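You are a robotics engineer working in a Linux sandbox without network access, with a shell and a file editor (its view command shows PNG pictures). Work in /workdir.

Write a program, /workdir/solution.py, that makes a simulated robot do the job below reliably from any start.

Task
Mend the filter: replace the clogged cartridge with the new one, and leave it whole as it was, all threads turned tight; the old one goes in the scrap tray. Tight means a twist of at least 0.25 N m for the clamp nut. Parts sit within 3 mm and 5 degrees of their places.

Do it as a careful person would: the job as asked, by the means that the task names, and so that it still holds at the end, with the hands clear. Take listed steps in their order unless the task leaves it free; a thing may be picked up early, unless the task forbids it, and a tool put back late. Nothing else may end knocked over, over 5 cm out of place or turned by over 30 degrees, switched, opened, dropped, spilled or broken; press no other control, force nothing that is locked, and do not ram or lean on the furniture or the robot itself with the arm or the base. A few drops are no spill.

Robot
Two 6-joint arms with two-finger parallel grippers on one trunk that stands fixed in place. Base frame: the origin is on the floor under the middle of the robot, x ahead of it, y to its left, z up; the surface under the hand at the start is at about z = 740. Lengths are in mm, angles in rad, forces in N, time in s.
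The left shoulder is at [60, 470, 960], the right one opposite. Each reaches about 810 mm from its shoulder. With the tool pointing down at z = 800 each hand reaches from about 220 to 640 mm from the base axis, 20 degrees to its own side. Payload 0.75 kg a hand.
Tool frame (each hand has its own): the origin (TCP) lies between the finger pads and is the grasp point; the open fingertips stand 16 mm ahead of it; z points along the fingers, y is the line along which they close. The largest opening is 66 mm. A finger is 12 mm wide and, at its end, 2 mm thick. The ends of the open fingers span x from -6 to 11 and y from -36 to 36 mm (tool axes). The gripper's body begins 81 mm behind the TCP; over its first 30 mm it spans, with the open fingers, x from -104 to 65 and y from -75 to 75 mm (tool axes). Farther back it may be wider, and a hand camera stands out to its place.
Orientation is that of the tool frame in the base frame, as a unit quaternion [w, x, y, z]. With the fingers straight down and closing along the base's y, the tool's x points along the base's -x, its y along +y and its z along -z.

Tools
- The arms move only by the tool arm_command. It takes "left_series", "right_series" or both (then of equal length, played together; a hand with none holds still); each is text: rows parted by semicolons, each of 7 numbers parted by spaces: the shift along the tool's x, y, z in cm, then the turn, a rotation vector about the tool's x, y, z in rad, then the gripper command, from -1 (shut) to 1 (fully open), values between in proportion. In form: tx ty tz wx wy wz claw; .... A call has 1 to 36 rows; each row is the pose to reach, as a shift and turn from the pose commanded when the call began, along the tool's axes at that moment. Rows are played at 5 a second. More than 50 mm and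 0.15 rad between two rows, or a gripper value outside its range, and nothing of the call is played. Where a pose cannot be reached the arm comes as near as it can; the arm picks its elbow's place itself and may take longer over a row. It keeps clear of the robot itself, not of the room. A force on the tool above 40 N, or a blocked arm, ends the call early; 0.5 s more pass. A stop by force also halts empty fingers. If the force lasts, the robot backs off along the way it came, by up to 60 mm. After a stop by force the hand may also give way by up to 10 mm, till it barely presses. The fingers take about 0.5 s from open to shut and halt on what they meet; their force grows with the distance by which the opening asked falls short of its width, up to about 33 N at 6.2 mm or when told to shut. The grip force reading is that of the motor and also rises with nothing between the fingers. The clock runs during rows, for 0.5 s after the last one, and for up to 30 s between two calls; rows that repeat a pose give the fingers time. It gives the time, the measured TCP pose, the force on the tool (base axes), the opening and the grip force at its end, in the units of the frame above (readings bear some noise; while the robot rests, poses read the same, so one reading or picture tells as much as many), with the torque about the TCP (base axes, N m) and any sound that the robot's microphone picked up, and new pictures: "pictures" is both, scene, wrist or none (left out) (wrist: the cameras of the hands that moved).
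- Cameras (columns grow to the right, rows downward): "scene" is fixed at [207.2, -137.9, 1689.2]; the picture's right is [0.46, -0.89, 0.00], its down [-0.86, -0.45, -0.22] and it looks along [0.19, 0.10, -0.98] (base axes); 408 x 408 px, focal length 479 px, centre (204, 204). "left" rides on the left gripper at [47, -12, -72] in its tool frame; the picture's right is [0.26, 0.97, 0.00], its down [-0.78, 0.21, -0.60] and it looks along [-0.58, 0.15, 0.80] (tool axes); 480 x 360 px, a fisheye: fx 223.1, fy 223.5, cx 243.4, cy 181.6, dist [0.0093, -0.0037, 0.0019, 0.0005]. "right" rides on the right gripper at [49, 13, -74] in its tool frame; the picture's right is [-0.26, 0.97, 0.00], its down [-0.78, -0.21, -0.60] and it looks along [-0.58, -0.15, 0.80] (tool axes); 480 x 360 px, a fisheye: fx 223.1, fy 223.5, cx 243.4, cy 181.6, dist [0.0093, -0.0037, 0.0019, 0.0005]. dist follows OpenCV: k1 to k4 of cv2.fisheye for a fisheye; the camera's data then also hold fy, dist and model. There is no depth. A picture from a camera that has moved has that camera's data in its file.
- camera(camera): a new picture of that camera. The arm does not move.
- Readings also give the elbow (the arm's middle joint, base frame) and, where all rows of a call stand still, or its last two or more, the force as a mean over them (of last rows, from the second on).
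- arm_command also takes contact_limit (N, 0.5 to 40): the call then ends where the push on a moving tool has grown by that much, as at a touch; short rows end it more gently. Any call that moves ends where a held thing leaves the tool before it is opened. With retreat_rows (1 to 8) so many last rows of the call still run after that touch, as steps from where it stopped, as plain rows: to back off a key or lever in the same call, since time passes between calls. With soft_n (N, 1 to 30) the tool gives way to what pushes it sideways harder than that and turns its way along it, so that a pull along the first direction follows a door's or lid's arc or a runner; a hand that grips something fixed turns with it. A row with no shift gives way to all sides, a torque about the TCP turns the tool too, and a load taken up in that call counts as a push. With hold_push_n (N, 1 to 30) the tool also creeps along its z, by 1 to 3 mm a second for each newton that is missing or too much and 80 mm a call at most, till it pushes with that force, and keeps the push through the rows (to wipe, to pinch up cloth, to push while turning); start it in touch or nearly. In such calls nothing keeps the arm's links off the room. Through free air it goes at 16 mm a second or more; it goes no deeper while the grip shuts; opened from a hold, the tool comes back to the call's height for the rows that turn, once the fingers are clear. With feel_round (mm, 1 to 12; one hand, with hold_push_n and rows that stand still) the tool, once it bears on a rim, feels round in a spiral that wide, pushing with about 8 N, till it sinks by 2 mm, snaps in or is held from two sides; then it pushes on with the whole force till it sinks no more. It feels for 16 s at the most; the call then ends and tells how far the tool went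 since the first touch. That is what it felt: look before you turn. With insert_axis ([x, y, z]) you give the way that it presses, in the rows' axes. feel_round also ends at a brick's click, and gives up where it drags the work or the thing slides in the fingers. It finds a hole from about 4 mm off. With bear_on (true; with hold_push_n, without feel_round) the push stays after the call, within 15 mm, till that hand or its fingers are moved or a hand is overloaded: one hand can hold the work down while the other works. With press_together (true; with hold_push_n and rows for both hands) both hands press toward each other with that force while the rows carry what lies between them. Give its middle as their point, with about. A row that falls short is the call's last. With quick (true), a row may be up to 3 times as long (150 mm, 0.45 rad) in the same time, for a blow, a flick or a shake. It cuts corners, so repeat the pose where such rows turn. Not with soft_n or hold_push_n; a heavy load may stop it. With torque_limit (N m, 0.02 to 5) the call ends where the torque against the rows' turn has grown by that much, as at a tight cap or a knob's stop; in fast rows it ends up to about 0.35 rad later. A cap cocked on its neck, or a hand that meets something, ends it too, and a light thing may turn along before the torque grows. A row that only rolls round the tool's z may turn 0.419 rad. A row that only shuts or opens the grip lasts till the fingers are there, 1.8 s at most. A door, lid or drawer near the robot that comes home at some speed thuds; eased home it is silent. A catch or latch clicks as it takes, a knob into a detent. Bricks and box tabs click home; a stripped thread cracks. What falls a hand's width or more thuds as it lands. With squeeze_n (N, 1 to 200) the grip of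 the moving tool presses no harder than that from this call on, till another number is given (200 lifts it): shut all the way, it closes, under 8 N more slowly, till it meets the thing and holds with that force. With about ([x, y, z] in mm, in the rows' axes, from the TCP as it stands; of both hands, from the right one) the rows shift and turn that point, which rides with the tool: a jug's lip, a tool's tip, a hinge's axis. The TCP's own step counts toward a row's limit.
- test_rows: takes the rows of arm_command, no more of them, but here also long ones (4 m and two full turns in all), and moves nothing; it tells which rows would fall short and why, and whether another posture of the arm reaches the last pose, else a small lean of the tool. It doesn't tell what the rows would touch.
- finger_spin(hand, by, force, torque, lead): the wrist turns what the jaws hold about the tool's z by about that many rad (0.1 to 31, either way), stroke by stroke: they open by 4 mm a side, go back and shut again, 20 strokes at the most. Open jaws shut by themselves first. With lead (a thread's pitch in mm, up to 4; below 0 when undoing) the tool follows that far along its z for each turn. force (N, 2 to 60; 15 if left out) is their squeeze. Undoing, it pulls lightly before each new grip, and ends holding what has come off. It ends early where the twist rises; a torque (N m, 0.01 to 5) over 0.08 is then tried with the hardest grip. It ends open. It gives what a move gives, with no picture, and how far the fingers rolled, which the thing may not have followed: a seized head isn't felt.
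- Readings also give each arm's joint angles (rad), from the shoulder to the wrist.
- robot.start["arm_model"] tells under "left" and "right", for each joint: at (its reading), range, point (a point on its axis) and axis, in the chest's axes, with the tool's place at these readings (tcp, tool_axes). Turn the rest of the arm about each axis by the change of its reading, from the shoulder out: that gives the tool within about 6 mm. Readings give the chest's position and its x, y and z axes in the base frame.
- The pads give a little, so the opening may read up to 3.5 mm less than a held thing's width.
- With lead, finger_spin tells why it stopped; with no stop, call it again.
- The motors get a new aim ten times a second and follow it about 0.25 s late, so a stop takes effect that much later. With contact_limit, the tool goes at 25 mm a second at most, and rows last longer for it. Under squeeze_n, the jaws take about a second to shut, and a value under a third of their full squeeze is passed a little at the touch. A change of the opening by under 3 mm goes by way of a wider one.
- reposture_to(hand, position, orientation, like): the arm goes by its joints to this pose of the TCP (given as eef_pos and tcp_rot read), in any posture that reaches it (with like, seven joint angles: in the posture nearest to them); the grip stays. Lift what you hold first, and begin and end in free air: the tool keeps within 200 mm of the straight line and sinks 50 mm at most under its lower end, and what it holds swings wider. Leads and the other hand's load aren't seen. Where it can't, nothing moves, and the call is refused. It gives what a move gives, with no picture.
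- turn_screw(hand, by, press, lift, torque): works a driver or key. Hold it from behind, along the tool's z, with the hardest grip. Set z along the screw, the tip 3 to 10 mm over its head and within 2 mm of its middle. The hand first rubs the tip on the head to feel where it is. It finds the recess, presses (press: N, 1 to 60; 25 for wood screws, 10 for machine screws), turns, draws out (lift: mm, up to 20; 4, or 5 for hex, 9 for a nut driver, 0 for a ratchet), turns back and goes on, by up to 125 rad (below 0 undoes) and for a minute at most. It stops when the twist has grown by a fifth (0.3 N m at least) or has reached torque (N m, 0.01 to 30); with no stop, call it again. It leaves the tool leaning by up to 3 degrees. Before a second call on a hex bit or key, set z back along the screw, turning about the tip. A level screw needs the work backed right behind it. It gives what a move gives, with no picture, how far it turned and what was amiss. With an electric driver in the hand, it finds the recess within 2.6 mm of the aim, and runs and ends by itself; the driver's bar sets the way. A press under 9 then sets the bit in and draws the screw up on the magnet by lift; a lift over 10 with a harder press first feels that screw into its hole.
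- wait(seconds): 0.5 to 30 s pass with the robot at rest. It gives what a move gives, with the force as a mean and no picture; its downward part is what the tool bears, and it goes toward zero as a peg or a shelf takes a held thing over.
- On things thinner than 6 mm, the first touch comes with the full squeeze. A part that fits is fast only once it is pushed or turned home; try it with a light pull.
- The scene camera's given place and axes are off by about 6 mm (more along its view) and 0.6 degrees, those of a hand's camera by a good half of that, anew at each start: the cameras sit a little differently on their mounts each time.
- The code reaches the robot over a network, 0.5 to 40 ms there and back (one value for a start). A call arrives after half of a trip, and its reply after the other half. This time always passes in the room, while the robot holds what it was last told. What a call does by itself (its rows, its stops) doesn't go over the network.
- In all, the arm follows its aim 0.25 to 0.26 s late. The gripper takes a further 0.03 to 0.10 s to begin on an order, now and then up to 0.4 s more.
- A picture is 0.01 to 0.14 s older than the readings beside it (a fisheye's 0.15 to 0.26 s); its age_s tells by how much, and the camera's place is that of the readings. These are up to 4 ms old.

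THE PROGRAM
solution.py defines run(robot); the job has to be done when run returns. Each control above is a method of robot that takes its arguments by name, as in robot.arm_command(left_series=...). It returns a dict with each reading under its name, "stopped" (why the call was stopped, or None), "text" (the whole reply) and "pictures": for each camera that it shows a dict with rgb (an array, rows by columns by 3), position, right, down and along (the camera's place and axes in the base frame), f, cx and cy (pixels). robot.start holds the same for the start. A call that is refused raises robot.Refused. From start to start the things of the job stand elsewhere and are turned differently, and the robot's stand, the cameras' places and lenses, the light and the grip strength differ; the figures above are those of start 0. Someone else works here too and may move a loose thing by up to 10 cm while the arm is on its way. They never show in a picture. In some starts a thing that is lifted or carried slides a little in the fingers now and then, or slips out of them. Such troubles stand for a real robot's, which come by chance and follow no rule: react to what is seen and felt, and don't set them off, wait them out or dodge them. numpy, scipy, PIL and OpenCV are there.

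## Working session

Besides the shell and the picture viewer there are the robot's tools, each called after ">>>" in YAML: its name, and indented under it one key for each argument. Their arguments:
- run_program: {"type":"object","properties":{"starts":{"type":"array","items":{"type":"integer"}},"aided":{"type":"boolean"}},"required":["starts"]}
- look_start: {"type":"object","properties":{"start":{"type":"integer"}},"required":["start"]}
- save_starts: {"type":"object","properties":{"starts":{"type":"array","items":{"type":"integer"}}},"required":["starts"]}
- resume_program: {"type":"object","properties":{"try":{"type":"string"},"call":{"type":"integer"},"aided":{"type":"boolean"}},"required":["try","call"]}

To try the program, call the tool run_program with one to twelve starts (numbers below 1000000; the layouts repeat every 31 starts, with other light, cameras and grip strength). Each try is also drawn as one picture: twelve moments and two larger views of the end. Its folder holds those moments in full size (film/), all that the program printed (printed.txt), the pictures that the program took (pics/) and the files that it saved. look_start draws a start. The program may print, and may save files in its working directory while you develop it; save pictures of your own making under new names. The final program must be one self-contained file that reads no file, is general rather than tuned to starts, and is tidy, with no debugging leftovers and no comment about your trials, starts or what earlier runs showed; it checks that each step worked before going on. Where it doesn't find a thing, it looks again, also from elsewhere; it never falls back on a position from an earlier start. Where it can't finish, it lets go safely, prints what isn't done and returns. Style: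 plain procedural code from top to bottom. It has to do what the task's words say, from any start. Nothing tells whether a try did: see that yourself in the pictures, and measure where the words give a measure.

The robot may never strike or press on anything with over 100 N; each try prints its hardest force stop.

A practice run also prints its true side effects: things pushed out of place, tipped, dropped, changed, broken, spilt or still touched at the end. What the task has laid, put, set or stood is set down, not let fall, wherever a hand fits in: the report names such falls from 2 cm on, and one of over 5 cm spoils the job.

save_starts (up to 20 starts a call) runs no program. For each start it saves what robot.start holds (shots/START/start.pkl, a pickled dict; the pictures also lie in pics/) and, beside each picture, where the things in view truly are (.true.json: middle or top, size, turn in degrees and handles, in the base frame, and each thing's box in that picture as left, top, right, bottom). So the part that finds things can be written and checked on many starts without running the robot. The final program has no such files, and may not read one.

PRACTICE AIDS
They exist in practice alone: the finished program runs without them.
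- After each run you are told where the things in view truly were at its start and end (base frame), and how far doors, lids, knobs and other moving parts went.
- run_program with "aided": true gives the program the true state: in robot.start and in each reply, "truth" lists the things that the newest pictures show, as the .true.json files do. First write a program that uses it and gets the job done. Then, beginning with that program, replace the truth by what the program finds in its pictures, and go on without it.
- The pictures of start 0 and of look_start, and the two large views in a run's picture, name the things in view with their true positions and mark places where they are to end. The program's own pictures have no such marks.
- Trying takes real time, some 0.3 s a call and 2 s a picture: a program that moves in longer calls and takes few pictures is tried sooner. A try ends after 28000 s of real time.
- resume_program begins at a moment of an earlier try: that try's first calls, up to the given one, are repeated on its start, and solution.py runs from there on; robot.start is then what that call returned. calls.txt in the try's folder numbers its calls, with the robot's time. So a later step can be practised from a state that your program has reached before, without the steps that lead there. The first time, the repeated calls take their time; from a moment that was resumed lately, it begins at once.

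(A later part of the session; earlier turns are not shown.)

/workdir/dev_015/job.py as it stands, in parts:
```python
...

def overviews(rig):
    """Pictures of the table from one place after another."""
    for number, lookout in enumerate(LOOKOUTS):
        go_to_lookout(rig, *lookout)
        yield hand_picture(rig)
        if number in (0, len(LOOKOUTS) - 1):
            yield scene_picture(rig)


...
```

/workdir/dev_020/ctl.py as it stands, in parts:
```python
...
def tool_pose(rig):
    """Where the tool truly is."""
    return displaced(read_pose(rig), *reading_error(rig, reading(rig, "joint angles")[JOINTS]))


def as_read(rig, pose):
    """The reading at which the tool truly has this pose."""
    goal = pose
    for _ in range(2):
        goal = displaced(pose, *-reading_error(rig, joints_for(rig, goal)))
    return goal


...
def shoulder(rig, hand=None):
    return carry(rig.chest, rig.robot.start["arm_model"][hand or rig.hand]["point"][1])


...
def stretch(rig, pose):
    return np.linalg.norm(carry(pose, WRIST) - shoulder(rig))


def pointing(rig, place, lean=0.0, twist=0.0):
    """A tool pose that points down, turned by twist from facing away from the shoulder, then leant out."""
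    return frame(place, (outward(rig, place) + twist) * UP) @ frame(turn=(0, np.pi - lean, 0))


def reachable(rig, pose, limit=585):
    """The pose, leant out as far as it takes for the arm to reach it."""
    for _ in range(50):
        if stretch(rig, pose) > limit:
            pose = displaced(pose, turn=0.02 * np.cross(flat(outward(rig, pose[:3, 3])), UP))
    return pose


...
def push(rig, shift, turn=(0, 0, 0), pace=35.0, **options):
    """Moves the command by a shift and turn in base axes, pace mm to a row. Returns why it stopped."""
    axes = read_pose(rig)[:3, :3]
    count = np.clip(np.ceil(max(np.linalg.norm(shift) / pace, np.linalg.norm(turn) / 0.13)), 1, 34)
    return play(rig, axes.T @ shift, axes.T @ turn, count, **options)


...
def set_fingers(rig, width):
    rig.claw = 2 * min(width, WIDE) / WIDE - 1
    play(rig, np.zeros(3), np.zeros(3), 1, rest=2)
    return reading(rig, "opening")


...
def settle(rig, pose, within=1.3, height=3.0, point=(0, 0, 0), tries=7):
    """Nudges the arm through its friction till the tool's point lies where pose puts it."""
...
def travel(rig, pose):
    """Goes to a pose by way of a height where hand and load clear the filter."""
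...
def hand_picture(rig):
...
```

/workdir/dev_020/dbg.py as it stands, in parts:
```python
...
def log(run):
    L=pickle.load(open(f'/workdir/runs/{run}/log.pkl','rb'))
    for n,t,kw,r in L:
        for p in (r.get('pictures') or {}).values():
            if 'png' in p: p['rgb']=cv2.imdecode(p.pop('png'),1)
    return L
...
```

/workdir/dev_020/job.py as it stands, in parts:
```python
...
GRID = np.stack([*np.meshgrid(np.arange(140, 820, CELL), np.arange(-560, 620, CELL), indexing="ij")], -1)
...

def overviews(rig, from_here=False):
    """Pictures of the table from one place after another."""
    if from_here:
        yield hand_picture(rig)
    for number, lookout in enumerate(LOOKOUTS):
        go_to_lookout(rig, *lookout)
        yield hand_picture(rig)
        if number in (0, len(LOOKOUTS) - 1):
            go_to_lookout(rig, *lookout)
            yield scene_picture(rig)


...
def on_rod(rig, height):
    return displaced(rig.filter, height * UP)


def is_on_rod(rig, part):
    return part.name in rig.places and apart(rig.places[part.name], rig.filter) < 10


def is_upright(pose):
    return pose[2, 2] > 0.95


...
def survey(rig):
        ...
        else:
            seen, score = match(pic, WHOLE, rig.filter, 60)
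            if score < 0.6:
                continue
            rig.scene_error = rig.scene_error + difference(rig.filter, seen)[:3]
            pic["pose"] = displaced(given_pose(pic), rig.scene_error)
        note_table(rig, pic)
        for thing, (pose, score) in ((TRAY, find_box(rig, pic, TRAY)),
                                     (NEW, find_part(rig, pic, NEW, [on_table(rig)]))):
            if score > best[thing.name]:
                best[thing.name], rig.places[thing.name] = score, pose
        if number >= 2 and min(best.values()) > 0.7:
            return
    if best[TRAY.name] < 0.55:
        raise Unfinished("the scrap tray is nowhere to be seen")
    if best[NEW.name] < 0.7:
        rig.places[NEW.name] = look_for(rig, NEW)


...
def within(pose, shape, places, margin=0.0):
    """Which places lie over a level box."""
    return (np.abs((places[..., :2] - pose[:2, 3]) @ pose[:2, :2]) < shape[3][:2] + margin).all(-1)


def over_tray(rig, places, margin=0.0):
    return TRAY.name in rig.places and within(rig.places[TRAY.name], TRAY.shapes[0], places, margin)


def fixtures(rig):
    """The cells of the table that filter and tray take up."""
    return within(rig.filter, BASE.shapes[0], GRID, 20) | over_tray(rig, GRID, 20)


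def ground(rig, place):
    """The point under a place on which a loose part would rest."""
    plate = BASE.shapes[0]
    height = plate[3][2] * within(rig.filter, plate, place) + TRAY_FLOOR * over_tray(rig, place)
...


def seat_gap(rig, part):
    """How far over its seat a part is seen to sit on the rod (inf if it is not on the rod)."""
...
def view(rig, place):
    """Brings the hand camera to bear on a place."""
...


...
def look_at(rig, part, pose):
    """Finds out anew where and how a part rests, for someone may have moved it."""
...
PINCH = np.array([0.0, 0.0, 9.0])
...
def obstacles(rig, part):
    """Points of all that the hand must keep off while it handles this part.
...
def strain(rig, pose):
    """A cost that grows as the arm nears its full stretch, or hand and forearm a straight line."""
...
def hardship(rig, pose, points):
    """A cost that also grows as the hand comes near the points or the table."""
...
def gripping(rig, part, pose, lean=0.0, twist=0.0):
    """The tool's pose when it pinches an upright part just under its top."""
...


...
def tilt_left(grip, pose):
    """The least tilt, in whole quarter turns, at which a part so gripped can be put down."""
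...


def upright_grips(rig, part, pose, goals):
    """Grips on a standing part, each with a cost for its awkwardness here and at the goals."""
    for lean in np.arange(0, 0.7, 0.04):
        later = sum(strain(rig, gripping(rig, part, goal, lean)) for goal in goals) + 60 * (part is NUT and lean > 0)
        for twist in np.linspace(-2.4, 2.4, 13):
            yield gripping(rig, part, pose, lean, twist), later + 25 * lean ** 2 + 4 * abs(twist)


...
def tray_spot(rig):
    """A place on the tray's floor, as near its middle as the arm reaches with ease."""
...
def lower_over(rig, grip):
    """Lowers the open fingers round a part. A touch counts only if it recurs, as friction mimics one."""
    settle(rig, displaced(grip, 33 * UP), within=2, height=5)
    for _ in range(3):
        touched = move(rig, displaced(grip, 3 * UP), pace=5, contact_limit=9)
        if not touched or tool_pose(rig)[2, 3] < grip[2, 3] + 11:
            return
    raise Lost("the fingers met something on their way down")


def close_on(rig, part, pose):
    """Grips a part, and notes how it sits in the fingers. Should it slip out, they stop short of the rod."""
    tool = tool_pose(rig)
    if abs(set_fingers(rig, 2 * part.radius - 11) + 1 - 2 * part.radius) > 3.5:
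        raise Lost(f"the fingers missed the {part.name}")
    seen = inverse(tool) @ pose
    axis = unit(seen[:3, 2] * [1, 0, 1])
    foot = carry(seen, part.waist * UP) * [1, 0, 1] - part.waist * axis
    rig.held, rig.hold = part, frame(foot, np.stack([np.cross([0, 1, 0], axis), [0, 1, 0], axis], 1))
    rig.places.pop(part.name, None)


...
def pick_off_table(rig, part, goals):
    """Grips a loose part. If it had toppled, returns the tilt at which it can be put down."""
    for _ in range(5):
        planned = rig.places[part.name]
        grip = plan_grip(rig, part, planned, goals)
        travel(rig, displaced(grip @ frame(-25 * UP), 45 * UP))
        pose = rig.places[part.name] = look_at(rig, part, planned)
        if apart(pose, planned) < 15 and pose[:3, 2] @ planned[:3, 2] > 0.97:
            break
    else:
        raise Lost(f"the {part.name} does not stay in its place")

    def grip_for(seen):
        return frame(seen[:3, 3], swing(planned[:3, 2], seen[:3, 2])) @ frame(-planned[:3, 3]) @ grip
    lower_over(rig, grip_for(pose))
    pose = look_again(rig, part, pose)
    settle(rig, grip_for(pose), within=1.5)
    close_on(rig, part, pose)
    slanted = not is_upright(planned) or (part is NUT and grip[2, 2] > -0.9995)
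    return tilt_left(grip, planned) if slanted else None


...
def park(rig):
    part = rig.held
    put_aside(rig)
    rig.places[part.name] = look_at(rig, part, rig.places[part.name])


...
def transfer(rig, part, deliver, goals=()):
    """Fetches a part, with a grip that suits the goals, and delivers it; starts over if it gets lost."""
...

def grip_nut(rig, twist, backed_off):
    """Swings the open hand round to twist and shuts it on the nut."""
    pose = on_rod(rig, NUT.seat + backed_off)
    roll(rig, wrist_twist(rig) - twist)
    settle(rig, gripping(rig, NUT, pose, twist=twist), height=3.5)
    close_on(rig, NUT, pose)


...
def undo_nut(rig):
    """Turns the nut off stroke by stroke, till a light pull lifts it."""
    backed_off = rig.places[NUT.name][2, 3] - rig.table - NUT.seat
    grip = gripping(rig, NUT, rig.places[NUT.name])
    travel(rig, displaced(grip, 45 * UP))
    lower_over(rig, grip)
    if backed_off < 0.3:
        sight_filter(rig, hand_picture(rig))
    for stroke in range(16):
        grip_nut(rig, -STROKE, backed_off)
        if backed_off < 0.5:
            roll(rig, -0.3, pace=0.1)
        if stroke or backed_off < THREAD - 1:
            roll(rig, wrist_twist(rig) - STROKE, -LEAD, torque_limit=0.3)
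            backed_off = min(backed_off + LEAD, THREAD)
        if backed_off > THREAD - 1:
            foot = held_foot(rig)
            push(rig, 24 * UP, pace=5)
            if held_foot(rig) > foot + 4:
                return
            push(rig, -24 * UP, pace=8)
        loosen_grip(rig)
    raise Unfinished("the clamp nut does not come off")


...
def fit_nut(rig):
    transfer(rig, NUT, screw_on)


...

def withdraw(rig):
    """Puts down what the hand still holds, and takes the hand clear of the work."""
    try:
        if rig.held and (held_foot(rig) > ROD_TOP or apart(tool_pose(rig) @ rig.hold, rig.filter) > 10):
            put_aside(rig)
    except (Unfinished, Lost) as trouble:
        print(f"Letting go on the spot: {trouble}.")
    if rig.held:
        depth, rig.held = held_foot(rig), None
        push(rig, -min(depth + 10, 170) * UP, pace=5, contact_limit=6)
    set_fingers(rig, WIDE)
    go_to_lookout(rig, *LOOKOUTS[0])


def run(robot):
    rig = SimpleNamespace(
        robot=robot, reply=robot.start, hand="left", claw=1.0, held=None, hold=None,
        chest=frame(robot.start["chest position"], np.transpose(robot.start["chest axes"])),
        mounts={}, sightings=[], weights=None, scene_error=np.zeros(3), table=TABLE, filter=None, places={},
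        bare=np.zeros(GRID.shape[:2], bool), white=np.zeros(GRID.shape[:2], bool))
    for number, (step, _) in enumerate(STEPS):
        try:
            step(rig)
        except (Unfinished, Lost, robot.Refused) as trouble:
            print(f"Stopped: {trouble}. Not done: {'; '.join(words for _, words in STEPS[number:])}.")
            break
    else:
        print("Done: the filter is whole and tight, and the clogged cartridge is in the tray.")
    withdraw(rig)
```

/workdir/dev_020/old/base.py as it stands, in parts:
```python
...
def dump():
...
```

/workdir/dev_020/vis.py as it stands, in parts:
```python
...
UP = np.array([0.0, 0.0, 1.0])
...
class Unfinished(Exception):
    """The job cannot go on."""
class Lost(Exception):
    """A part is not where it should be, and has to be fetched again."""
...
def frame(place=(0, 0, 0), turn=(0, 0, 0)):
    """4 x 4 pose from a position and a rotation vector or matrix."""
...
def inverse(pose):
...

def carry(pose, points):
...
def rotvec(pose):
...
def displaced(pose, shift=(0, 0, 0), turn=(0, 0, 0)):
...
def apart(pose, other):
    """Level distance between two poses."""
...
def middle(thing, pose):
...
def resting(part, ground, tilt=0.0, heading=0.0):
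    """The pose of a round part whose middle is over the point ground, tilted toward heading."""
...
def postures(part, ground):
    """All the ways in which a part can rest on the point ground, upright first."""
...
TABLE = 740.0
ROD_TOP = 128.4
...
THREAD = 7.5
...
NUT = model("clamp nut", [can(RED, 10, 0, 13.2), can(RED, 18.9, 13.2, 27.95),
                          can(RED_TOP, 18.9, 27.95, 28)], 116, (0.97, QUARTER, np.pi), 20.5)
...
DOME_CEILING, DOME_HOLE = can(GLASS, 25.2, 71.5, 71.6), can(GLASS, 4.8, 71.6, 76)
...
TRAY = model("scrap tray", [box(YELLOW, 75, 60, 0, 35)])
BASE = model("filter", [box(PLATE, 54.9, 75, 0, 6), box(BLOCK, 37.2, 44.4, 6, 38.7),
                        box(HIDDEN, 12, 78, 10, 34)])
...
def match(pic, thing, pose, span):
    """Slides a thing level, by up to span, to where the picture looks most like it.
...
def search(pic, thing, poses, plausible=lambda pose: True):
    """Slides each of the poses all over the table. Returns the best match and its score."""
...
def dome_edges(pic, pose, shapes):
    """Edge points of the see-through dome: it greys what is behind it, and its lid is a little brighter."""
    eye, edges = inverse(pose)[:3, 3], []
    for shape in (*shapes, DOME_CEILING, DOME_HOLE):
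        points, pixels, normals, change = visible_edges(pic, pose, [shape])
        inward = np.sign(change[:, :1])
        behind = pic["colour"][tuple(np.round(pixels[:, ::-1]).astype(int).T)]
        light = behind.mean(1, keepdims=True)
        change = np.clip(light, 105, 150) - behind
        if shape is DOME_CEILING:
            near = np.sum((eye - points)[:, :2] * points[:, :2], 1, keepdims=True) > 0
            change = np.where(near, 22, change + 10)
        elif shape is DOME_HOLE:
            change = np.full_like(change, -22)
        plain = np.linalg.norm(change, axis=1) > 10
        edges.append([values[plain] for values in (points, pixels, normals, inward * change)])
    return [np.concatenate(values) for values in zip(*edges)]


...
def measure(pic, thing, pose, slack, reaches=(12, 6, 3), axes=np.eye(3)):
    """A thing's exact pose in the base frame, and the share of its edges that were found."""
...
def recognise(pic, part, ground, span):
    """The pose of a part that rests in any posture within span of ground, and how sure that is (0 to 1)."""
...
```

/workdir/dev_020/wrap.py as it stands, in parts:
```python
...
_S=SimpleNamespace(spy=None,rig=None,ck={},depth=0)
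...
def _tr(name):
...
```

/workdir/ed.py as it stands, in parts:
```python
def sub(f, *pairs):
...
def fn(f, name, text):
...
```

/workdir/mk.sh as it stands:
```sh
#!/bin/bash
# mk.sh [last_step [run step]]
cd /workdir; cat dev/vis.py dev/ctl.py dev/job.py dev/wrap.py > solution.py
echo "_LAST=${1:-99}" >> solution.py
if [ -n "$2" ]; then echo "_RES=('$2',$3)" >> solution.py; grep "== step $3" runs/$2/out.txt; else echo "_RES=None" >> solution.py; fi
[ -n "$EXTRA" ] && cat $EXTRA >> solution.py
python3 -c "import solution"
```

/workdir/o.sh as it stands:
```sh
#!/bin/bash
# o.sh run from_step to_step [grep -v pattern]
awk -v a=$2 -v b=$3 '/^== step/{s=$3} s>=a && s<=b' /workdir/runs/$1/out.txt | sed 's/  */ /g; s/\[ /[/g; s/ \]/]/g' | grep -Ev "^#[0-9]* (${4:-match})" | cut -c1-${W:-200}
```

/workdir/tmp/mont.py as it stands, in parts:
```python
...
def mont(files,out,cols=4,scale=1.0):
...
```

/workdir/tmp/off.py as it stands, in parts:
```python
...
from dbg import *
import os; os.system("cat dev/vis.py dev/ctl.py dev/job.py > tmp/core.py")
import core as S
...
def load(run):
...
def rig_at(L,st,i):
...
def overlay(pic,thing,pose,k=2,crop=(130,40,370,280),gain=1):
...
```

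View /workdir/tmp/b.png

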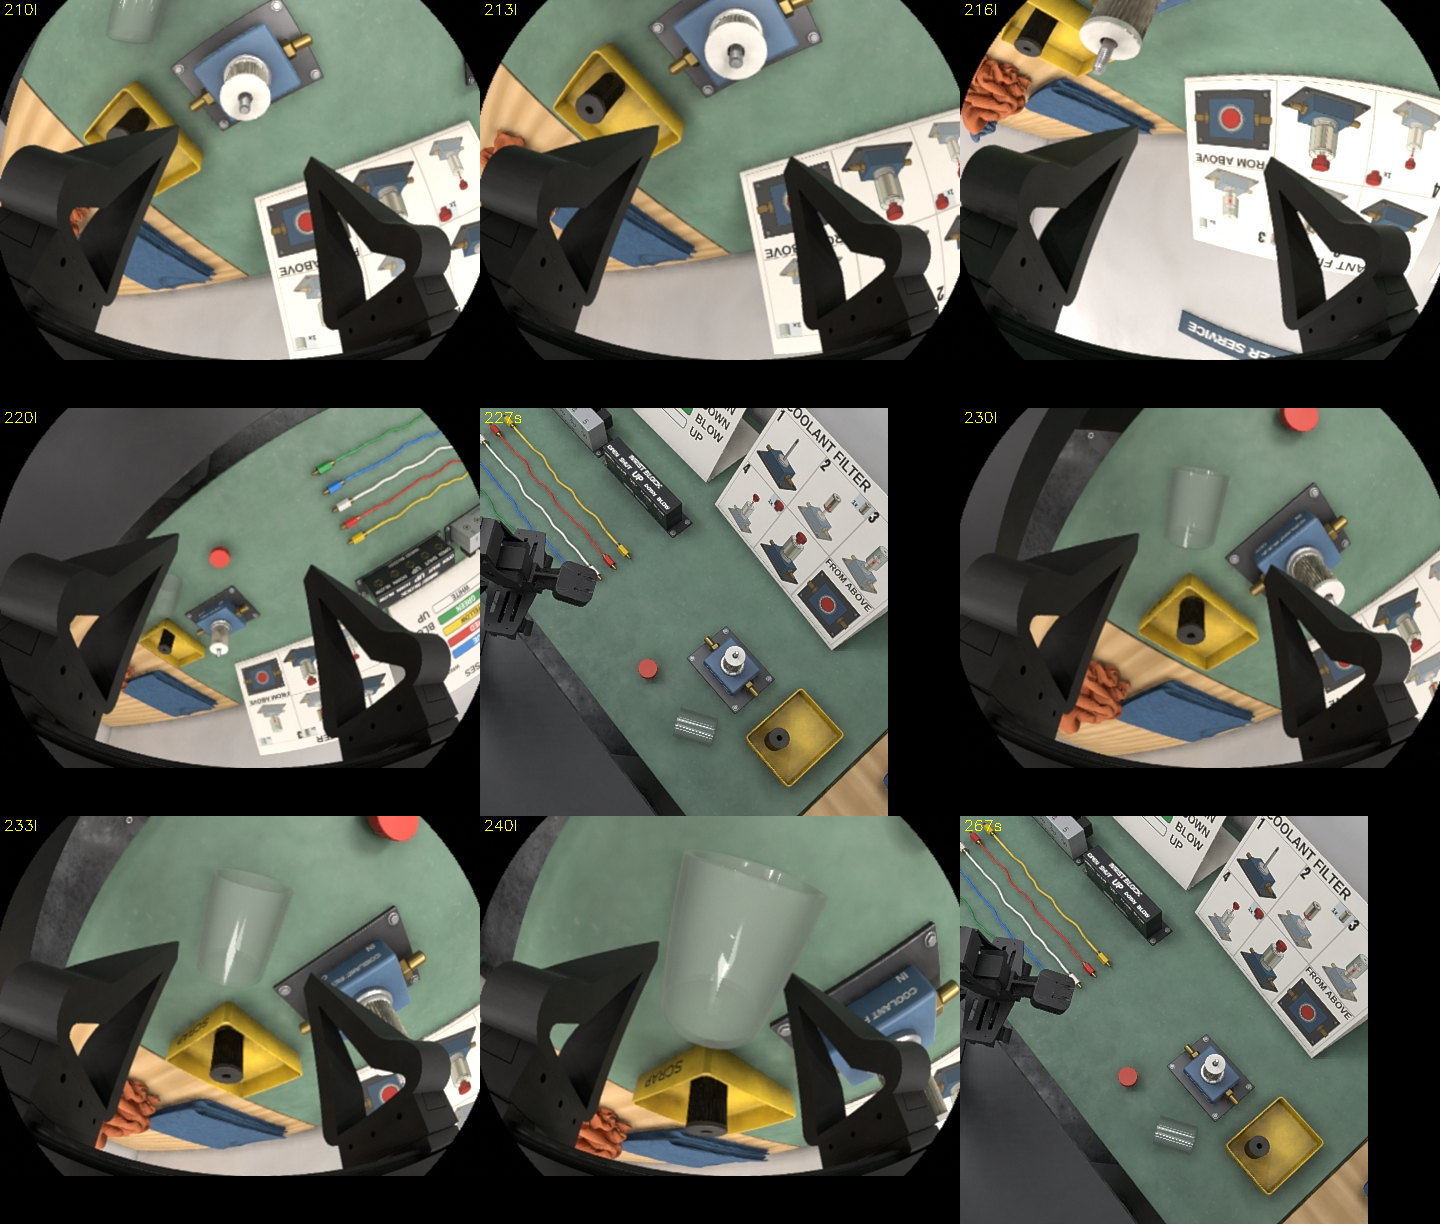

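View /workdir/tmp/a.png

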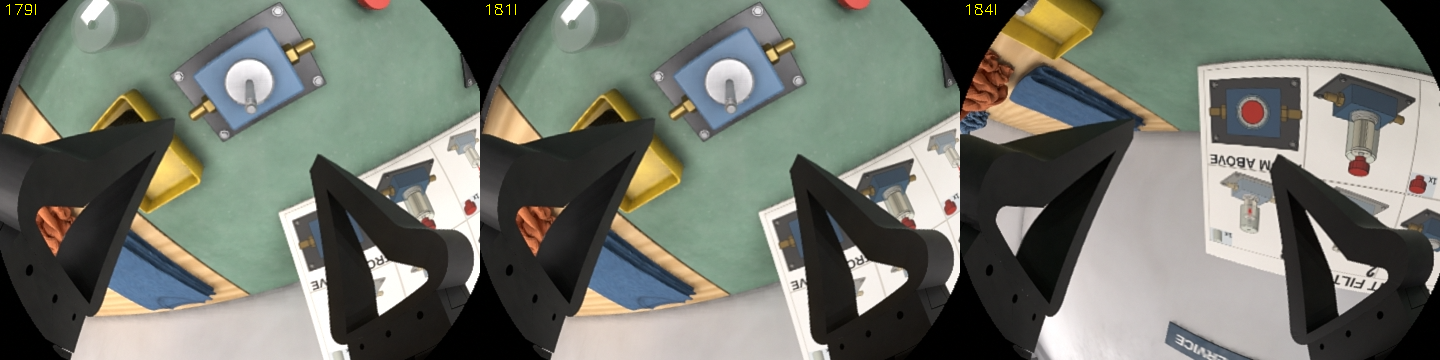

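```bash
cd /workdir && cat > tmp/t7.py <<'EOF'
from off import *
np.set_printoptions(precision=2,suppress=True)
L,st=load('021_start72');ims=[]
for i in (230,233,240):
    rig,pic,W,T=rig_at(L,st,i)
    c=S.carry(S.inverse(W),T['filter dome']['centre'])
    for hd in (123,-57):
        h=np.radians(hd)-S.rotvec(W)[2]
        g=S.resting(S.DOME,S.ground(rig,c),S.QUARTER,h)
        p,sh=S.measure(pic,S.DOME,g,S.RESTING)
        print(i,hd,round(sh,2),round(S.match(pic,S.DOME,g,10)[1],2),S.middle(S.DOME,p)-c)
        ims.append(overlay(pic,S.DOME,p,2,(150,20,390,260),2))
print(T['filter dome'])
mont([ims[i] for i in (0,2,4,1,3,5)],'tmp/a.png',3,1)
EOF
python3 tmp/t7.py; W=170 ./o.sh 021_start72 5 7 "settle|measure " | sed -n '82,104p'
```

```text
230 123 0.59 0.82 [ 0.31  0.81 -1.01]
230 -57 0.41 0.82 [ 0.44  0.63 -1.02]
233 123 0.36 0.77 [ 0.91 -0.25  0.28]
233 -57 0.48 0.77 [ 0.39  0.93 -0.46]
240 123 0.54 0.74 [-0.56  0.88  2.1 ]
240 -57 0.47 0.74 [-0.83  0.77  0.14]
{'name': 'filter dome', 'centre': [331.0, 14.0, 769.0], 'size': [58.0, 58.0, 76.0], 'yaw': -146.0, 'tilt': 90, 'foot_top_z': [728.0, 809.0]}
#360 look_again dome at [330.1 14.9 769.4] tilt 90 hd -56 err [-0.9 0.9 0.4] tilt 90
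#362 close_on t479 tcp [334.3 7.3 778.8] ax [1.8 -3.3] op 55.9 F [-0.9 -0.4 2.9] foot [-155.8 -20.9 29.4]
#362 free_spot [561.6 265.6 740.] twist 1.6
#368 check_hold [47.3 0. 6.3] [-57.2 0.] dome at [575.6 289.6 910.2] tilt 94 hd 68 err [-0.4 2.6 1.2] tilt 94
 #373 lower_to/move/push row 6: touch t496 tcp [562. 275.1 779.9] ax [0.3 3.9] op 55.8 F [-5.9 0.9 -0.9] foot [70.6 175.6 30.5]
#373 lower_to t496 tcp [562. 275.1 779.9] ax [0.3 3.9] op 55.8 F [-5.9 0.9 -0.9] foot [70.6 175.6 30.5]
#375 let_go t499 tcp [556.6 277.7 817.] ax [-1.1 4.6] op 66.1 F [-0.1 0.1 -2.7]
#375 plan_grip lean 0.75 twist 1.57 stretch 549 cost 2
#380 recognise 0.20 dome at [538.7 274.4 768.1] tilt 90 hd -116 err [-1.3 2.4 -0.9] tilt 90
#380 recognise 0.20 dome at [538.7 274.4 768.1] tilt 90 hd -116 err [-1.3 2.4 -0.9] tilt 90
Trying again: the dome is not where it was.
#387 seat_gap inf [540.0, 272.0, 769.0]
#389 search 0.73 dome at [487.7 43.9 768.] tilt 90 hd 87 err [-52.3 -228.1 -1.] tilt 90
#392 recognise 0.25 dome at [469.3 56.7 784.] tilt 0 hd -73 err [-70.7 -215.3 15.] tilt 90
#392 search 0.71 dome at [666.3 -5.1 768.] tilt 90 hd 87 err [126.3 -277.1 -1.] tilt 90
 #393 travel/move/push ["left hand out of reach, approached as far as the arm can: row 7 (row 7: the arm can't take that pose from this posture; short by 10.0 mm and 0.08
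#395 recognise 0.26 dome at [674.4 4.5 768.4] tilt 90 hd 85 err [134.4 -267.5 -0.6] tilt 90
#399 search 0.81 dome at [511.8 12.2 768.] tilt 90 hd 147 err [-28.2 -259.8 -1.] tilt 90
#402 recognise 0.19 dome at [477.7 45.1 773.9] tilt 90 hd -93 err [-62.3 -226.9 4.9] tilt 90
#402 search 0.80 dome at [514.7 7.2 768.] tilt 90 hd 147 err [-25.3 -264.8 -1.] tilt 90
#404 recognise 0.23 dome at [480. 48.7 773.9] tilt 90 hd 89 err [-60. -223.3 4.9] tilt 90
#406 search 0.75 dome at [764.9 434.3 768.] tilt 90 hd -3 err [224.9 162.3 -1.] tilt 90
#409 recognise 0.37 dome at [740.9 464.1 767.9] tilt 90 hd -90 err [200.9 192.1 -1.1] tilt 90
```

View /workdir/tmp/a.png

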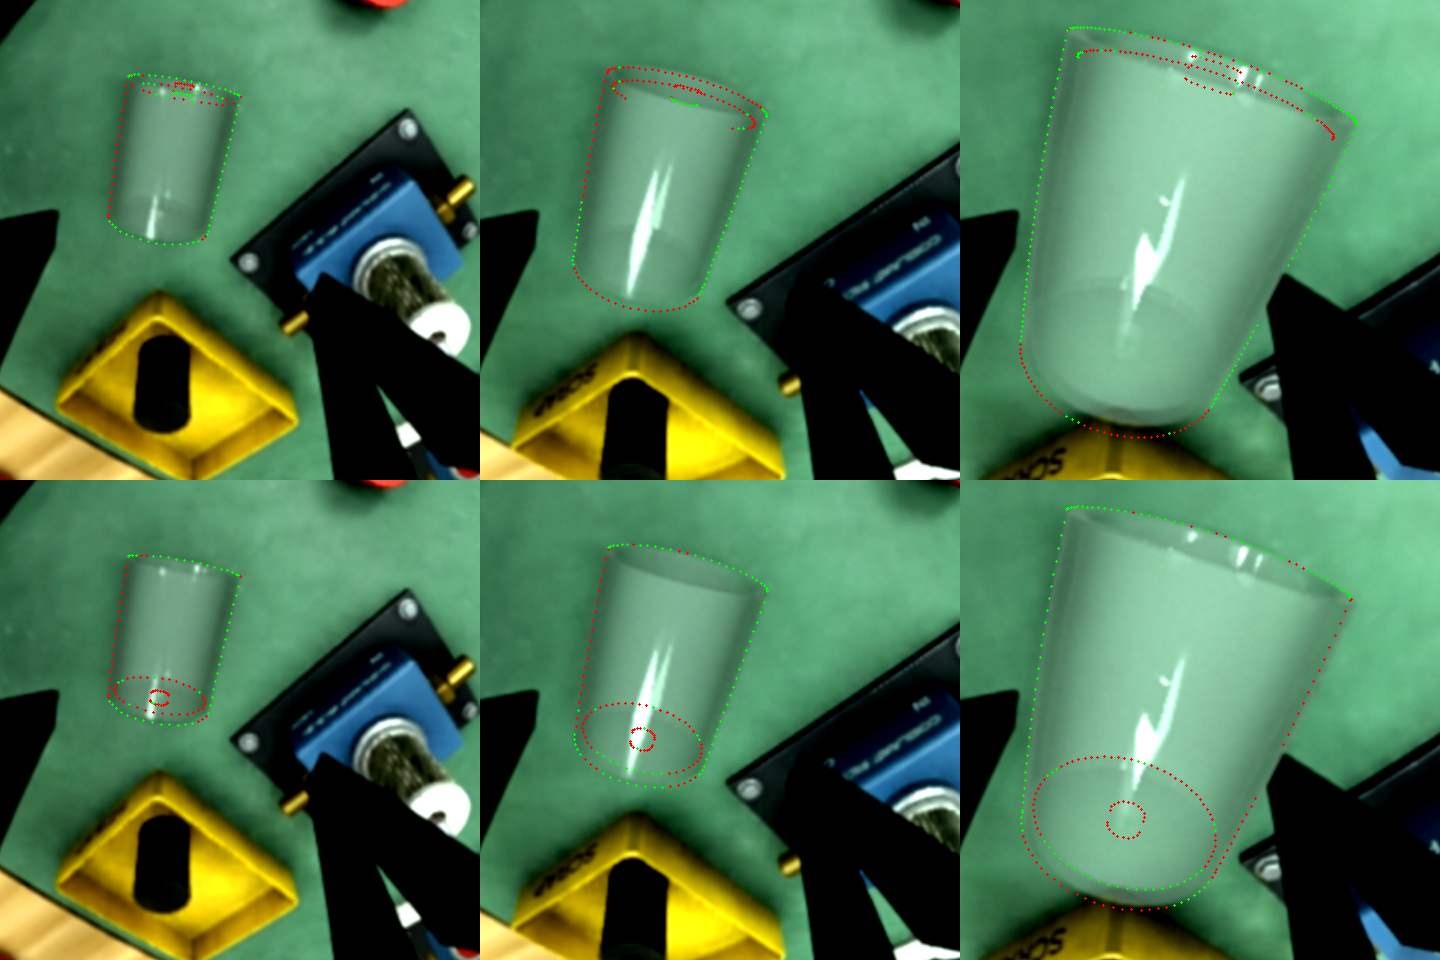

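```bash
cd /workdir && cat > tmp/t8.py <<'EOF'
from off import *
import glob
np.set_printoptions(precision=1,suppress=True)
for r in sorted(glob.glob('runs/017_*')+glob.glob('runs/02[01]_*')):
    L=pickle.load(open(r+'/log.pkl','rb'));ck=pickle.load(open(r+'/ck.pkl','rb'))
    rig=SimpleNamespace(**pickle.loads(ck[2][1]));rig.robot=SimpleNamespace(start=L[0][3])
    rig.reply=[x for n,t,k,x in L[:45] if 'left_eef_pos' in x][-1]
    g=S.gripping(rig,S.NUT,S.on_rod(rig,116));t=S.gripping(rig,S.OLD,S.tray_spot(rig),0.6)
    print(r[5:],ck[2][2][:2],'nut %.0f read %.0f | tray %.0f read %.0f'%(S.stretch(rig,g),S.stretch(rig,S.as_read(rig,g)),S.stretch(rig,t),S.stretch(rig,S.as_read(rig,t))),sum('out of reach' in x['text'] for n,t,k,x in L))
EOF
python3 tmp/t8.py
```

```text
017_start32 [415.0, 110.0] nut 524 read 516 | tray 514 read 508 0
017_start34 [415.0, 60.0] nut 555 read 553 | tray 531 read 527 0
017_start35 [415.0, 60.0] nut 558 read 554 | tray 542 read 541 0
017_start37 [415.0, 60.0] nut 553 read 555 | tray 525 read 519 0
017_start38 [465.0, 110.0] nut 556 read 557 | tray 521 read 523 0
017_start39 [465.0, 60.0] nut 592 read 588 | tray 557 read 548 0
017_start40 [415.0, 60.0] nut 558 read 549 | tray 540 read 534 0
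017_start41 [465.0, 60.0] nut 589 read 592 | tray 558 read 555 0
017_start42 [415.0, 60.0] nut 555 read 555 | tray 535 read 534 0
017_start62 [415.0, 10.0] nut 594 read 591 | tray 580 read 579 0
017_start64 [465.0, 110.0] nut 558 read 553 | tray 523 read 523 0
017_start67 [415.0, 110.0] nut 517 read 517 | tray 513 read 507 0
020_start34 [415.0, 60.0] nut 555 read 553 | tray 531 read 527 0
020_start37 [415.0, 60.0] nut 553 read 555 | tray 525 read 520 0
020_start41 [465.0, 60.0] nut 589 read 592 | tray 558 read 556 0
020_start6 [415.0, 60.0] nut 553 read 556 | tray 532 read 528 0
020_start64 [465.0, 110.0] nut 558 read 553 | tray 523 read 523 0
020_start8 [465.0, 60.0] nut 591 read 588 | tray 570 read 562 0
021_start63 [415.0, 110.0] nut 523 read 517 | tray 522 read 518 3
021_start65 [415.0, 60.0] nut 555 read 552 | tray 538 read 532 0
021_start66 [415.0, 60.0] nut 558 read 553 | tray 534 read 531 0
021_start68 [415.0, 60.0] nut 553 read 555 | tray 528 read 523 0
021_start69 [465.0, 110.0] nut 555 read 556 | tray 520 read 522 0
021_start70 [465.0, 60.0] nut 591 read 587 | tray 559 read 551 0
021_start71 [415.0, 60.0] nut 559 read 550 | tray 538 read 532 0
021_start72 [465.0, 60.0] nut 590 read 591 | tray 556 read 553 10
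```

```bash
cd /workdir && cat ed.py && cat > tmp/e6.py <<'EOF'
import sys; sys.path.insert(0,'.')
from ed import *
V,C,J='dev/vis.py','dev/ctl.py','dev/job.py'
sub(V,'''    """Edge points of the see-through dome: it greys what is behind it, and its lid is a little brighter."""
    eye, edges = inverse(pose)[:3, 3], []
    for shape in (*shapes, DOME_CEILING, DOME_HOLE):
''','''    """Edge points of the see-through dome: it greys what is behind it, and a level lid is a little brighter."""
    eye, edges = inverse(pose)[:3, 3], []
    lid = [DOME_CEILING, DOME_HOLE] if abs((pic["pose"] @ pose)[2, 2]) > 0.5 else []
    for shape in shapes + lid:
''')
fn(J,'find_part','''def can_rest(rig, part, pose):
    """Whether a loose part could be at a pose: about the mat, within reach and not inside the filter."""
    place = middle(part, pose)
    near = np.abs(GRID - place[:2]).max(-1) < 52
    return ((rig.bare | fixtures(rig))[near].sum() > 0.4 * 13 ** 2
            and not within(rig.filter, BASE.shapes[1], place, part.radius - 8)
            and (apart(pose, frame(shoulder(rig))) < 720 or over_tray(rig, place, 60)))


def find_part(rig, pic, part, poses, refuted=()):
    """The likeliest place for a loose part in one of the poses, and its score."""
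    return search(pic, part, poses, lambda pose: can_rest(rig, part, pose) and all(
        np.linalg.norm(middle(part, pose) - place) > 35 for place in refuted))
''')
fn(J,'view','''def view(rig, part, place):
    """Brings the hand camera to bear on a place, from as near as is safe."""
    aim, points = reachable(rig, pointing(rig, place), 610), obstacles(rig, part)
    for back in range(70, 400, 10):
        lookout = reachable(rig, aim @ frame(-back * UP))
        if lookout[2, 3] > rig.table + 175 and hardship(rig, lookout, points) < strain(rig, lookout) + 5:
            break
    travel(rig, lookout)


def look_near(rig, part, expected):
    """The pose of a loose part that is in view within 11 cm of the expected pose, or None."""
    pic = hand_picture(rig)
    for span in (20, 50, 110):
        pose, sureness = recognise(pic, part, ground(rig, middle(part, expected)), span)
        if sureness > 0.38 and can_rest(rig, part, pose):
            ends_alike = part is not NUT and abs(pose[2, 2]) < 0.5
            if ends_alike and pose[:3, 2] @ expected[:3, 2] < -0.5:
                return pose @ frame(part.height * UP, (0, np.pi, 0))
            return pose
    return None
''')
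fn(J,'look_for','''def likely_poses(rig, part, last):
    """Where a lost part may be: at its last pose, or wherever an overview shows the like of it."""
    if last is not None and apart(last, rig.filter) > 10:
        yield last
    refuted = []
    for pic in overviews(rig):
        pose, score = find_part(rig, pic, part, postures(part, rig.table * UP), refuted)
        if score > 0.58:
            yield pose
            refuted.append(middle(part, pose))


def look_for(rig, part):
    """Searches the rod and then the table for a part, and checks each find from close by."""
    last = rig.last_places.get(part.name)
    view(rig, part, carry(rig.filter, (part.seat + part.height) * UP))
    gap = seat_gap(rig, part)
    if gap < np.inf:
        return on_rod(rig, part.seat + gap)
    for expected in likely_poses(rig, part, last):
        view(rig, part, middle(part, expected))
        pose = look_near(rig, part, expected)
        if pose is not None:
            return pose
    raise Unfinished(f"the {part.name} is nowhere to be seen")
''')
fn(J,'look_at','''def look_at(rig, part):
    """Finds out anew where and how a loose part rests, for someone may have moved it."""
    pose = look_near(rig, part, rig.places[part.name])
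    if pose is None:
        raise Lost(f"the {part.name} is not where it was")
    rig.places[part.name] = pose
    return pose


def forget_place(rig, part):
    if part.name in rig.places:
        rig.last_places[part.name] = rig.places.pop(part.name)
''')
sub(J,'''def overviews(rig, from_here=False):
    """Pictures of the table from one place after another."""
    if from_here:
        yield hand_picture(rig)
''','''def overviews(rig):
    """Pictures of the table from one place after another."""
''','''[0, 1, 0], axis], 1))
    rig.places.pop(part.name, None)''','''[0, 1, 0], axis], 1))
    forget_place(rig, part)''','''            rig.places.pop(part.name, None)''','''            forget_place(rig, part)''',
'pose = rig.places[part.name] = look_at(rig, part, planned)','pose = look_at(rig, part)',
'    rig.places[part.name] = look_at(rig, part, rig.places[part.name])','    look_at(rig, part)',
'''table=TABLE, filter=None, places={},
        bare=''','''table=TABLE, filter=None,
        places={}, last_places={}, bare=''',
' + 60 * (part is NUT and lean > 0)','',
'''    slanted = not is_upright(planned) or (part is NUT and grip[2, 2] > -0.9995)
    return tilt_left(grip, planned) if slanted else None
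''','''    return None if is_upright(planned) else tilt_left(grip, planned)
''',
'''def grip_nut(rig, twist, backed_off):''','''def turning(rig, pose, twist=0.0):
    """The tool's pose for turning the nut: along the rod, as nearly as the arm's reach allows."""
    return reachable(rig, gripping(rig, NUT, pose, twist=twist) @ frame(PINCH), 595) @ frame(-PINCH)


def grip_nut(rig, twist, backed_off):''',
'settle(rig, gripping(rig, NUT, pose, twist=twist), height=3.5)','settle(rig, turning(rig, pose, twist), height=3.5)',
'grip = gripping(rig, NUT, rig.places[NUT.name])','grip = turning(rig, rig.places[NUT.name])',
'transfer(rig, NUT, screw_on)','transfer(rig, NUT, screw_on, [on_rod(rig, ROD_TOP + 12)])',
'''    settle(rig, displaced(grip, 33 * UP), within=2, height=5)''','''    settle(rig, reachable(rig, displaced(grip, 33 * UP), 600), within=2, height=5)''',
'''        if stroke or backed_off < THREAD - 1:''','''        if stroke or backed_off < THREAD - 0.5:''',
'''        if backed_off > THREAD - 1:''','''        if backed_off >= THREAD - 0.5:''',
'''    withdraw(rig)
''','''    try:
        withdraw(rig)
    except robot.Refused as trouble:
        print(f"The hand could not be withdrawn: {trouble}.")
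''')
sub(J,'''    last = rig.last_places.get(part.name)
    view(rig, part, carry''','''    view(rig, part, carry''','likely_poses(rig, part, last):\n        view','likely_poses(rig, part):\n        view',
'''def likely_poses(rig, part, last):
    """Where a lost part may be: at its last pose, or wherever an overview shows the like of it."""
    if last is not None and apart(last, rig.filter) > 10:''','''def likely_poses(rig, part):
    """Where a lost part may be: at its last pose, or wherever an overview shows the like of it."""
    last = rig.last_places.get(part.name, rig.filter)
    if apart(last, rig.filter) > 10:''')
EOF
python3 tmp/e6.py && ./mk.sh && cat > tmp/t9.py <<'EOF'
from off import *
import glob,time
from multiprocessing import Pool
np.set_printoptions(precision=0,suppress=True)
N={'dome':'filter dome'}
def f(run):
    cv2.setNumThreads(1)
    L,st=load(run);out=[]
    idx=[i for i in st if i>100 and any(k in L[i][1] for k in('look_for','look_at'))and 'seat_gap' not in L[i][1]][:26]
    for i in idx:
        rig,pic,W,T=rig_at(L,st,i)
        if 'fingers' not in pic or 'overviews' in L[i][1]: continue
        tool=S.tool_pose(rig);aim=tool[:3,3]+tool[:3,2]*(rig.table+30-tool[2,3])/tool[2,2]
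        for part in (S.NUT,S.DOME,S.NEW,S.OLD):
            t=T.get(N.get(part.name,part.name))
            for span in (20,50,110):
                p,s=S.recognise(pic,part,S.ground(rig,aim),span)
                if not S.can_rest(rig,part,p): continue
                m=S.carry(W,S.middle(part,p));e=np.linalg.norm(m-t['centre']) if t else 999
                tilt=np.degrees(np.arccos(np.clip(p[2,2],-1,1)))
                out.append((run,i,part.name,span,s,e,tilt,t and t['tilt'],m))
    return out
if __name__=='__main__':
    R=sum(Pool(8).map(f,[r[5:] for r in sorted(glob.glob('runs/021_*'))]),[])
    pickle.dump(R,open('tmp/R.pkl','wb'))
    for n in ('clamp nut','dome','new cartridge','clogged cartridge'):
        X=[r for r in R if r[2]==n]
        good={}
        for r in X:
            if r[5]<5: good[r[:2]]=max(good.get(r[:2],0),r[4])
        print(n,'true',np.round(100*np.sort(list(good.values()))))
        for r in sorted([r for r in X if r[5]>=5 or (abs(r[6]-r[7])>20 and n in('dome','clamp nut'))],key=lambda r:-r[4])[:6]: print('   false',r[0],r[1],r[3],'%.2f err %.0f tilt %.0f/%s'%r[4:8],r[8])
EOF
nproc; time OMP_NUM_THREADS=1 OPENBLAS_NUM_THREADS=1 python3 tmp/t9.py
```

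```text
def sub(f, *pairs):
    p='/workdir/dev/'+f+'.py'; s=open(p).read()
    for a,b in zip(pairs[::2],pairs[1::2]):
        assert s.count(a)==1,(s.count(a),a); s=s.replace(a,b)
    open(p,'w').write(s)
def fn(f, name, text):
    import re
    p='/workdir/dev/'+f+'.py'; s=open(p).read()
    a=s.index('def %s('%name); m=re.search(r'\n\n\n(?=\S)',s[a:]); b=a+m.end() if m else len(s)
    open(p,'w').write(s[:a]+(text.strip('\n')+('\n\n\n' if m else '\n') if text.strip() else '')+s[b:])
2Traceback (most recent call last):
  File "/workdir/tmp/e6.py", line 4, in <module>
    sub(V,'''    """Edge points of the see-through dome: it greys what is behind it, and its lid is a little brighter."""
    ~~~^^^^^^^^^^^^^^^^^^^^^^^^^^^^^^^^^^^^^^^^^^^^^^^^^^^^^^^^^^^^^^^^^^^^^^^^^^^^^^^^^^^^^^^^^^^^^^^^^^^^^^^^^^^^^^^^^^
        eye, edges = inverse(pose)[:3, 3], []
        ^^^^^^^^^^^^^^^^^^^^^^^^^^^^^^^^^^^^^
    ...<4 lines>...
        for shape in shapes + lid:
        ^^^^^^^^^^^^^^^^^^^^^^^^^^
    ''')
    ^^^^
  File "/workdir/ed.py", line 2, in sub
    p='/workdir/dev/'+f+'.py'; s=open(p).read()
                                 ~~~~^^^
FileNotFoundError: [Errno 2] No such file or directory: '/workdir/dev/dev/vis.py.py'
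python3.13: can't open file '/workdir/tmp/t9.py': [Errno 2] No such file or directory

real	0m0.016s
user	0m0.012s
sys	0m0.004s
```

```bash
cd /workdir && sed -i "s#^V,C,J=.*#V,C,J='vis','ctl','job'#" tmp/e6.py && python3 tmp/e6.py && ./mk.sh; cat > tmp/t9.py <<'EOF'
from off import *
import glob,time
from multiprocessing import Pool
np.set_printoptions(precision=0,suppress=True)
N={'dome':'filter dome'}
def f(run):
    cv2.setNumThreads(1)
    L,st=load(run);out=[]
    idx=[i for i in st if i>100 and any(k in L[i][1] for k in('look_for','look_at'))and 'seat_gap' not in L[i][1]][:26]
    for i in idx:
        rig,pic,W,T=rig_at(L,st,i)
        if 'fingers' not in pic or 'overviews' in L[i][1]: continue
        tool=S.tool_pose(rig);aim=tool[:3,3]+tool[:3,2]*(rig.table+30-tool[2,3])/tool[2,2]
        for part in (S.NUT,S.DOME,S.NEW,S.OLD):
            t=T.get(N.get(part.name,part.name))
            for span in (20,50,110):
                p,s=S.recognise(pic,part,S.ground(rig,aim),span)
                if not S.can_rest(rig,part,p): continue
                m=S.carry(W,S.middle(part,p));e=np.linalg.norm(m-t['centre']) if t else 999
                tilt=np.degrees(np.arccos(np.clip(p[2,2],-1,1)))
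                out.append((run,i,part.name,span,s,e,tilt,t and t['tilt'],m))
    return out
if __name__=='__main__':
    R=sum(Pool(2).map(f,[r[5:] for r in sorted(glob.glob('runs/021_*'))],1),[])
    pickle.dump(R,open('tmp/R.pkl','wb'))
    for n in ('clamp nut','dome','new cartridge','clogged cartridge'):
        X=[r for r in R if r[2]==n]
        good={}
        for r in X:
            if r[5]<5: good[r[:2]]=max(good.get(r[:2],0),r[4])
        print(n,'true',np.round(100*np.sort(list(good.values()))))
        for r in sorted([r for r in X if r[5]>=5 or (abs(r[6]-r[7])>20 and n in('dome','clamp nut'))],key=lambda r:-r[4])[:6]: print('   false',r[0],r[1],r[3],'%.2f err %.0f tilt %.0f/%s'%r[4:8],r[8])
EOF
nproc; time OMP_NUM_THREADS=1 OPENBLAS_NUM_THREADS=1 python3 tmp/t9.py
```

```text
2
clamp nut true [58. 58. 63. 63. 74. 86. 89. 90. 92. 92. 92. 92. 92. 93. 93. 93. 93. 93. 94. 94. 94. 94. 95. 95. 95. 95. 96. 96. 96. 97.]
   false 021_start69 191 110 0.51 err 7 tilt 90/0 [314. 102. 759.]
   false 021_start66 208 110 0.47 err 7 tilt 90/0 [267.   7. 759.]
   false 021_start63 251 110 0.30 err 424 tilt 56/0 [354. 465. 756.]
   false 021_start63 225 110 0.26 err 418 tilt 56/0 [352. 459. 756.]
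   false 021_start63 225 50 0.18 err 400 tilt 90/0 [347. 442. 759.]
   false 021_start63 131 20 0.00 err 254 tilt 0/0 [423. 253. 754.]
dome true [34. 49. 50. 52. 53. 54. 55. 60. 61. 62. 62. 63. 64. 65. 66. 66. 67. 68. 68. 70. 72.]
   false 021_start70 152 110 0.30 err 96 tilt 90/0 [534.  16. 768.]
   false 021_start66 107 110 0.30 err 106 tilt 90/0 [449. 147. 768.]
   false 021_start70 209 50 0.30 err 209 tilt 90/0 [599. 209. 768.]
   false 021_start70 209 110 0.30 err 209 tilt 90/0 [599. 209. 768.]
   false 021_start68 242 110 0.28 err 395 tilt 90/0 [646. 245. 768.]
   false 021_start69 314 110 0.25 err 184 tilt 90/0 [639. 138. 768.]
new cartridge true [54. 55. 66. 71. 73. 77. 79. 81. 82. 84. 87. 88. 88. 90. 91.]
   false 021_start72 216 110 0.44 err 161 tilt 90/0 [533. -72. 759.]
   false 021_start72 256 110 0.36 err 169 tilt 90/0 [542. -77. 759.]
   false 021_start72 297 110 0.35 err 167 tilt 90/0 [540. -76. 759.]
   false 021_start69 231 110 0.28 err 87 tilt 90/0 [435. 166. 759.]
   false 021_start70 105 110 0.27 err 170 tilt 90/0 [610.  54. 759.]
   false 021_start69 231 50 0.26 err 87 tilt 90/0 [435. 166. 759.]
clogged cartridge true [40. 51. 53. 55. 57. 59. 59.]
   false 021_start71 102 110 0.43 err 138 tilt 0/0 [303. 124. 770.]
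   false 021_start70 180 110 0.41 err 88 tilt 90/0 [453. 126. 759.]
   false 021_start70 245 110 0.39 err 227 tilt 90/0 [459. 125. 759.]
   false 021_start71 161 110 0.37 err 216 tilt 90/0 [390. 119. 759.]
   false 021_start71 161 50 0.37 err 216 tilt 90/0 [390. 119. 759.]
   false 021_start70 102 110 0.37 err 84 tilt 90/0 [463. 119. 759.]
real	1m38.264s
user	2m40.010s
sys	0m0.194s
```

```bash
cd /workdir && cat > tmp/drop.py <<'EOF'
_fetch=fetch;_stretch=stretch;_pit=put_in_tray
def _start_no():
    key='%.1f %.1f %.1f'%(*_S.spy.start['left_eef_pos'][:2],_S.spy.start['pictures']['scene']['f'])
    for k in range(100):
        try:
            fd=_os.open('/workdir/tmp/slots/%d'%k,_os.O_CREAT|_os.O_EXCL|_os.O_WRONLY);_os.write(fd,key.encode());_os.close(fd);return k
        except FileExistsError:
            if open('/workdir/tmp/slots/%d'%k).read()==key: return k
_done=set();_S.more=0
def stretch(rig,pose): return _stretch(rig,pose)+_S.more
def put_in_tray(rig):
    for k,(name,w,lift,side,tilt) in enumerate(_S.sc):
        if name=='TRAY' and k not in _done:
            _done.add(k);rig.places[TRAY.name]=displaced(rig.places[TRAY.name],(*side,0),tilt*UP);print('Trying FAKE tray',side)
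    _pit(rig)
def fetch(rig,part,goals):
    if not hasattr(_S,'sc'):
        _S.sc=_SCEN[_start_no()%len(_SCEN)]
        for name,w,lift,side,tilt in _S.sc:
            if w=='lean': _S.lean=lift-_stretch(rig,gripping(rig,NUT,on_rod(rig,116)));print('Trying LEAN',lift)
    _S.more=getattr(_S,'lean',0)*(part is NUT)
    where='rod' if is_on_rod(rig,part) else 'table'
    for k,(name,w,lift,side,tilt) in enumerate(_S.sc):
        if globals()[name] is part and w=='move' and where=='table' and k not in _done:
            _done.add(k);rig.places[part.name]=displaced(rig.places[part.name],(*side,0));print('Trying FAKE move',name,side)
    _fetch(rig,part,goals)
    for k,(name,w,lift,side,tilt) in enumerate(_S.sc):
        if globals()[name] is part and w==where and k not in _done:
            _done.add(k)
            x=tool_pose(rig)[:3,1]
            push(rig,lift*UP,pace=20)
            push(rig,np.array([*side,0.]),tilt*x)
            claw,rig.held=rig.claw,None
            set_fingers(rig,66);rig.robot.wait(seconds=2)
            print('Trying FORCED',name,w,lift,tilt,_tr(part.name))
            rig.claw,rig.held=claw,part
            return
EOF
cat > tmp/s1.py <<'EOF'
_SCEN=[[('NUT','lean',626,0,0)],
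[('NEW','table',35,(0,0),0),('DOME','table',35,(0,0),0),('NUT','table',35,(0,0),0)],
[('NEW','table',45,(0,0),0),('DOME','table',45,(0,0),0),('NUT','table',45,(0,0),0)],
[('DOME','table',30,(0,0),-0.8)],
[('NEW','move',0,(-60,70),0),('DOME','move',0,(20,90),0),('NUT','move',0,(-70,60),0),('TRAY','',0,(-80,-20),0.3)],
[('NUT','rod',8,(3,-6),-0.1)],[('DOME','rod',5,(0,0),0),('OLD','rod',0,(5,5),0)],[('NUT','rod',-5,(0,0),0)]]
EOF
cat tmp/drop.py tmp/s1.py > tmp/x.py; rm -rf tmp/slots; mkdir tmp/slots; chmod 777 tmp/slots; EXTRA=tmp/x.py ./mk.sh && echo ok
```

```text
ok
```

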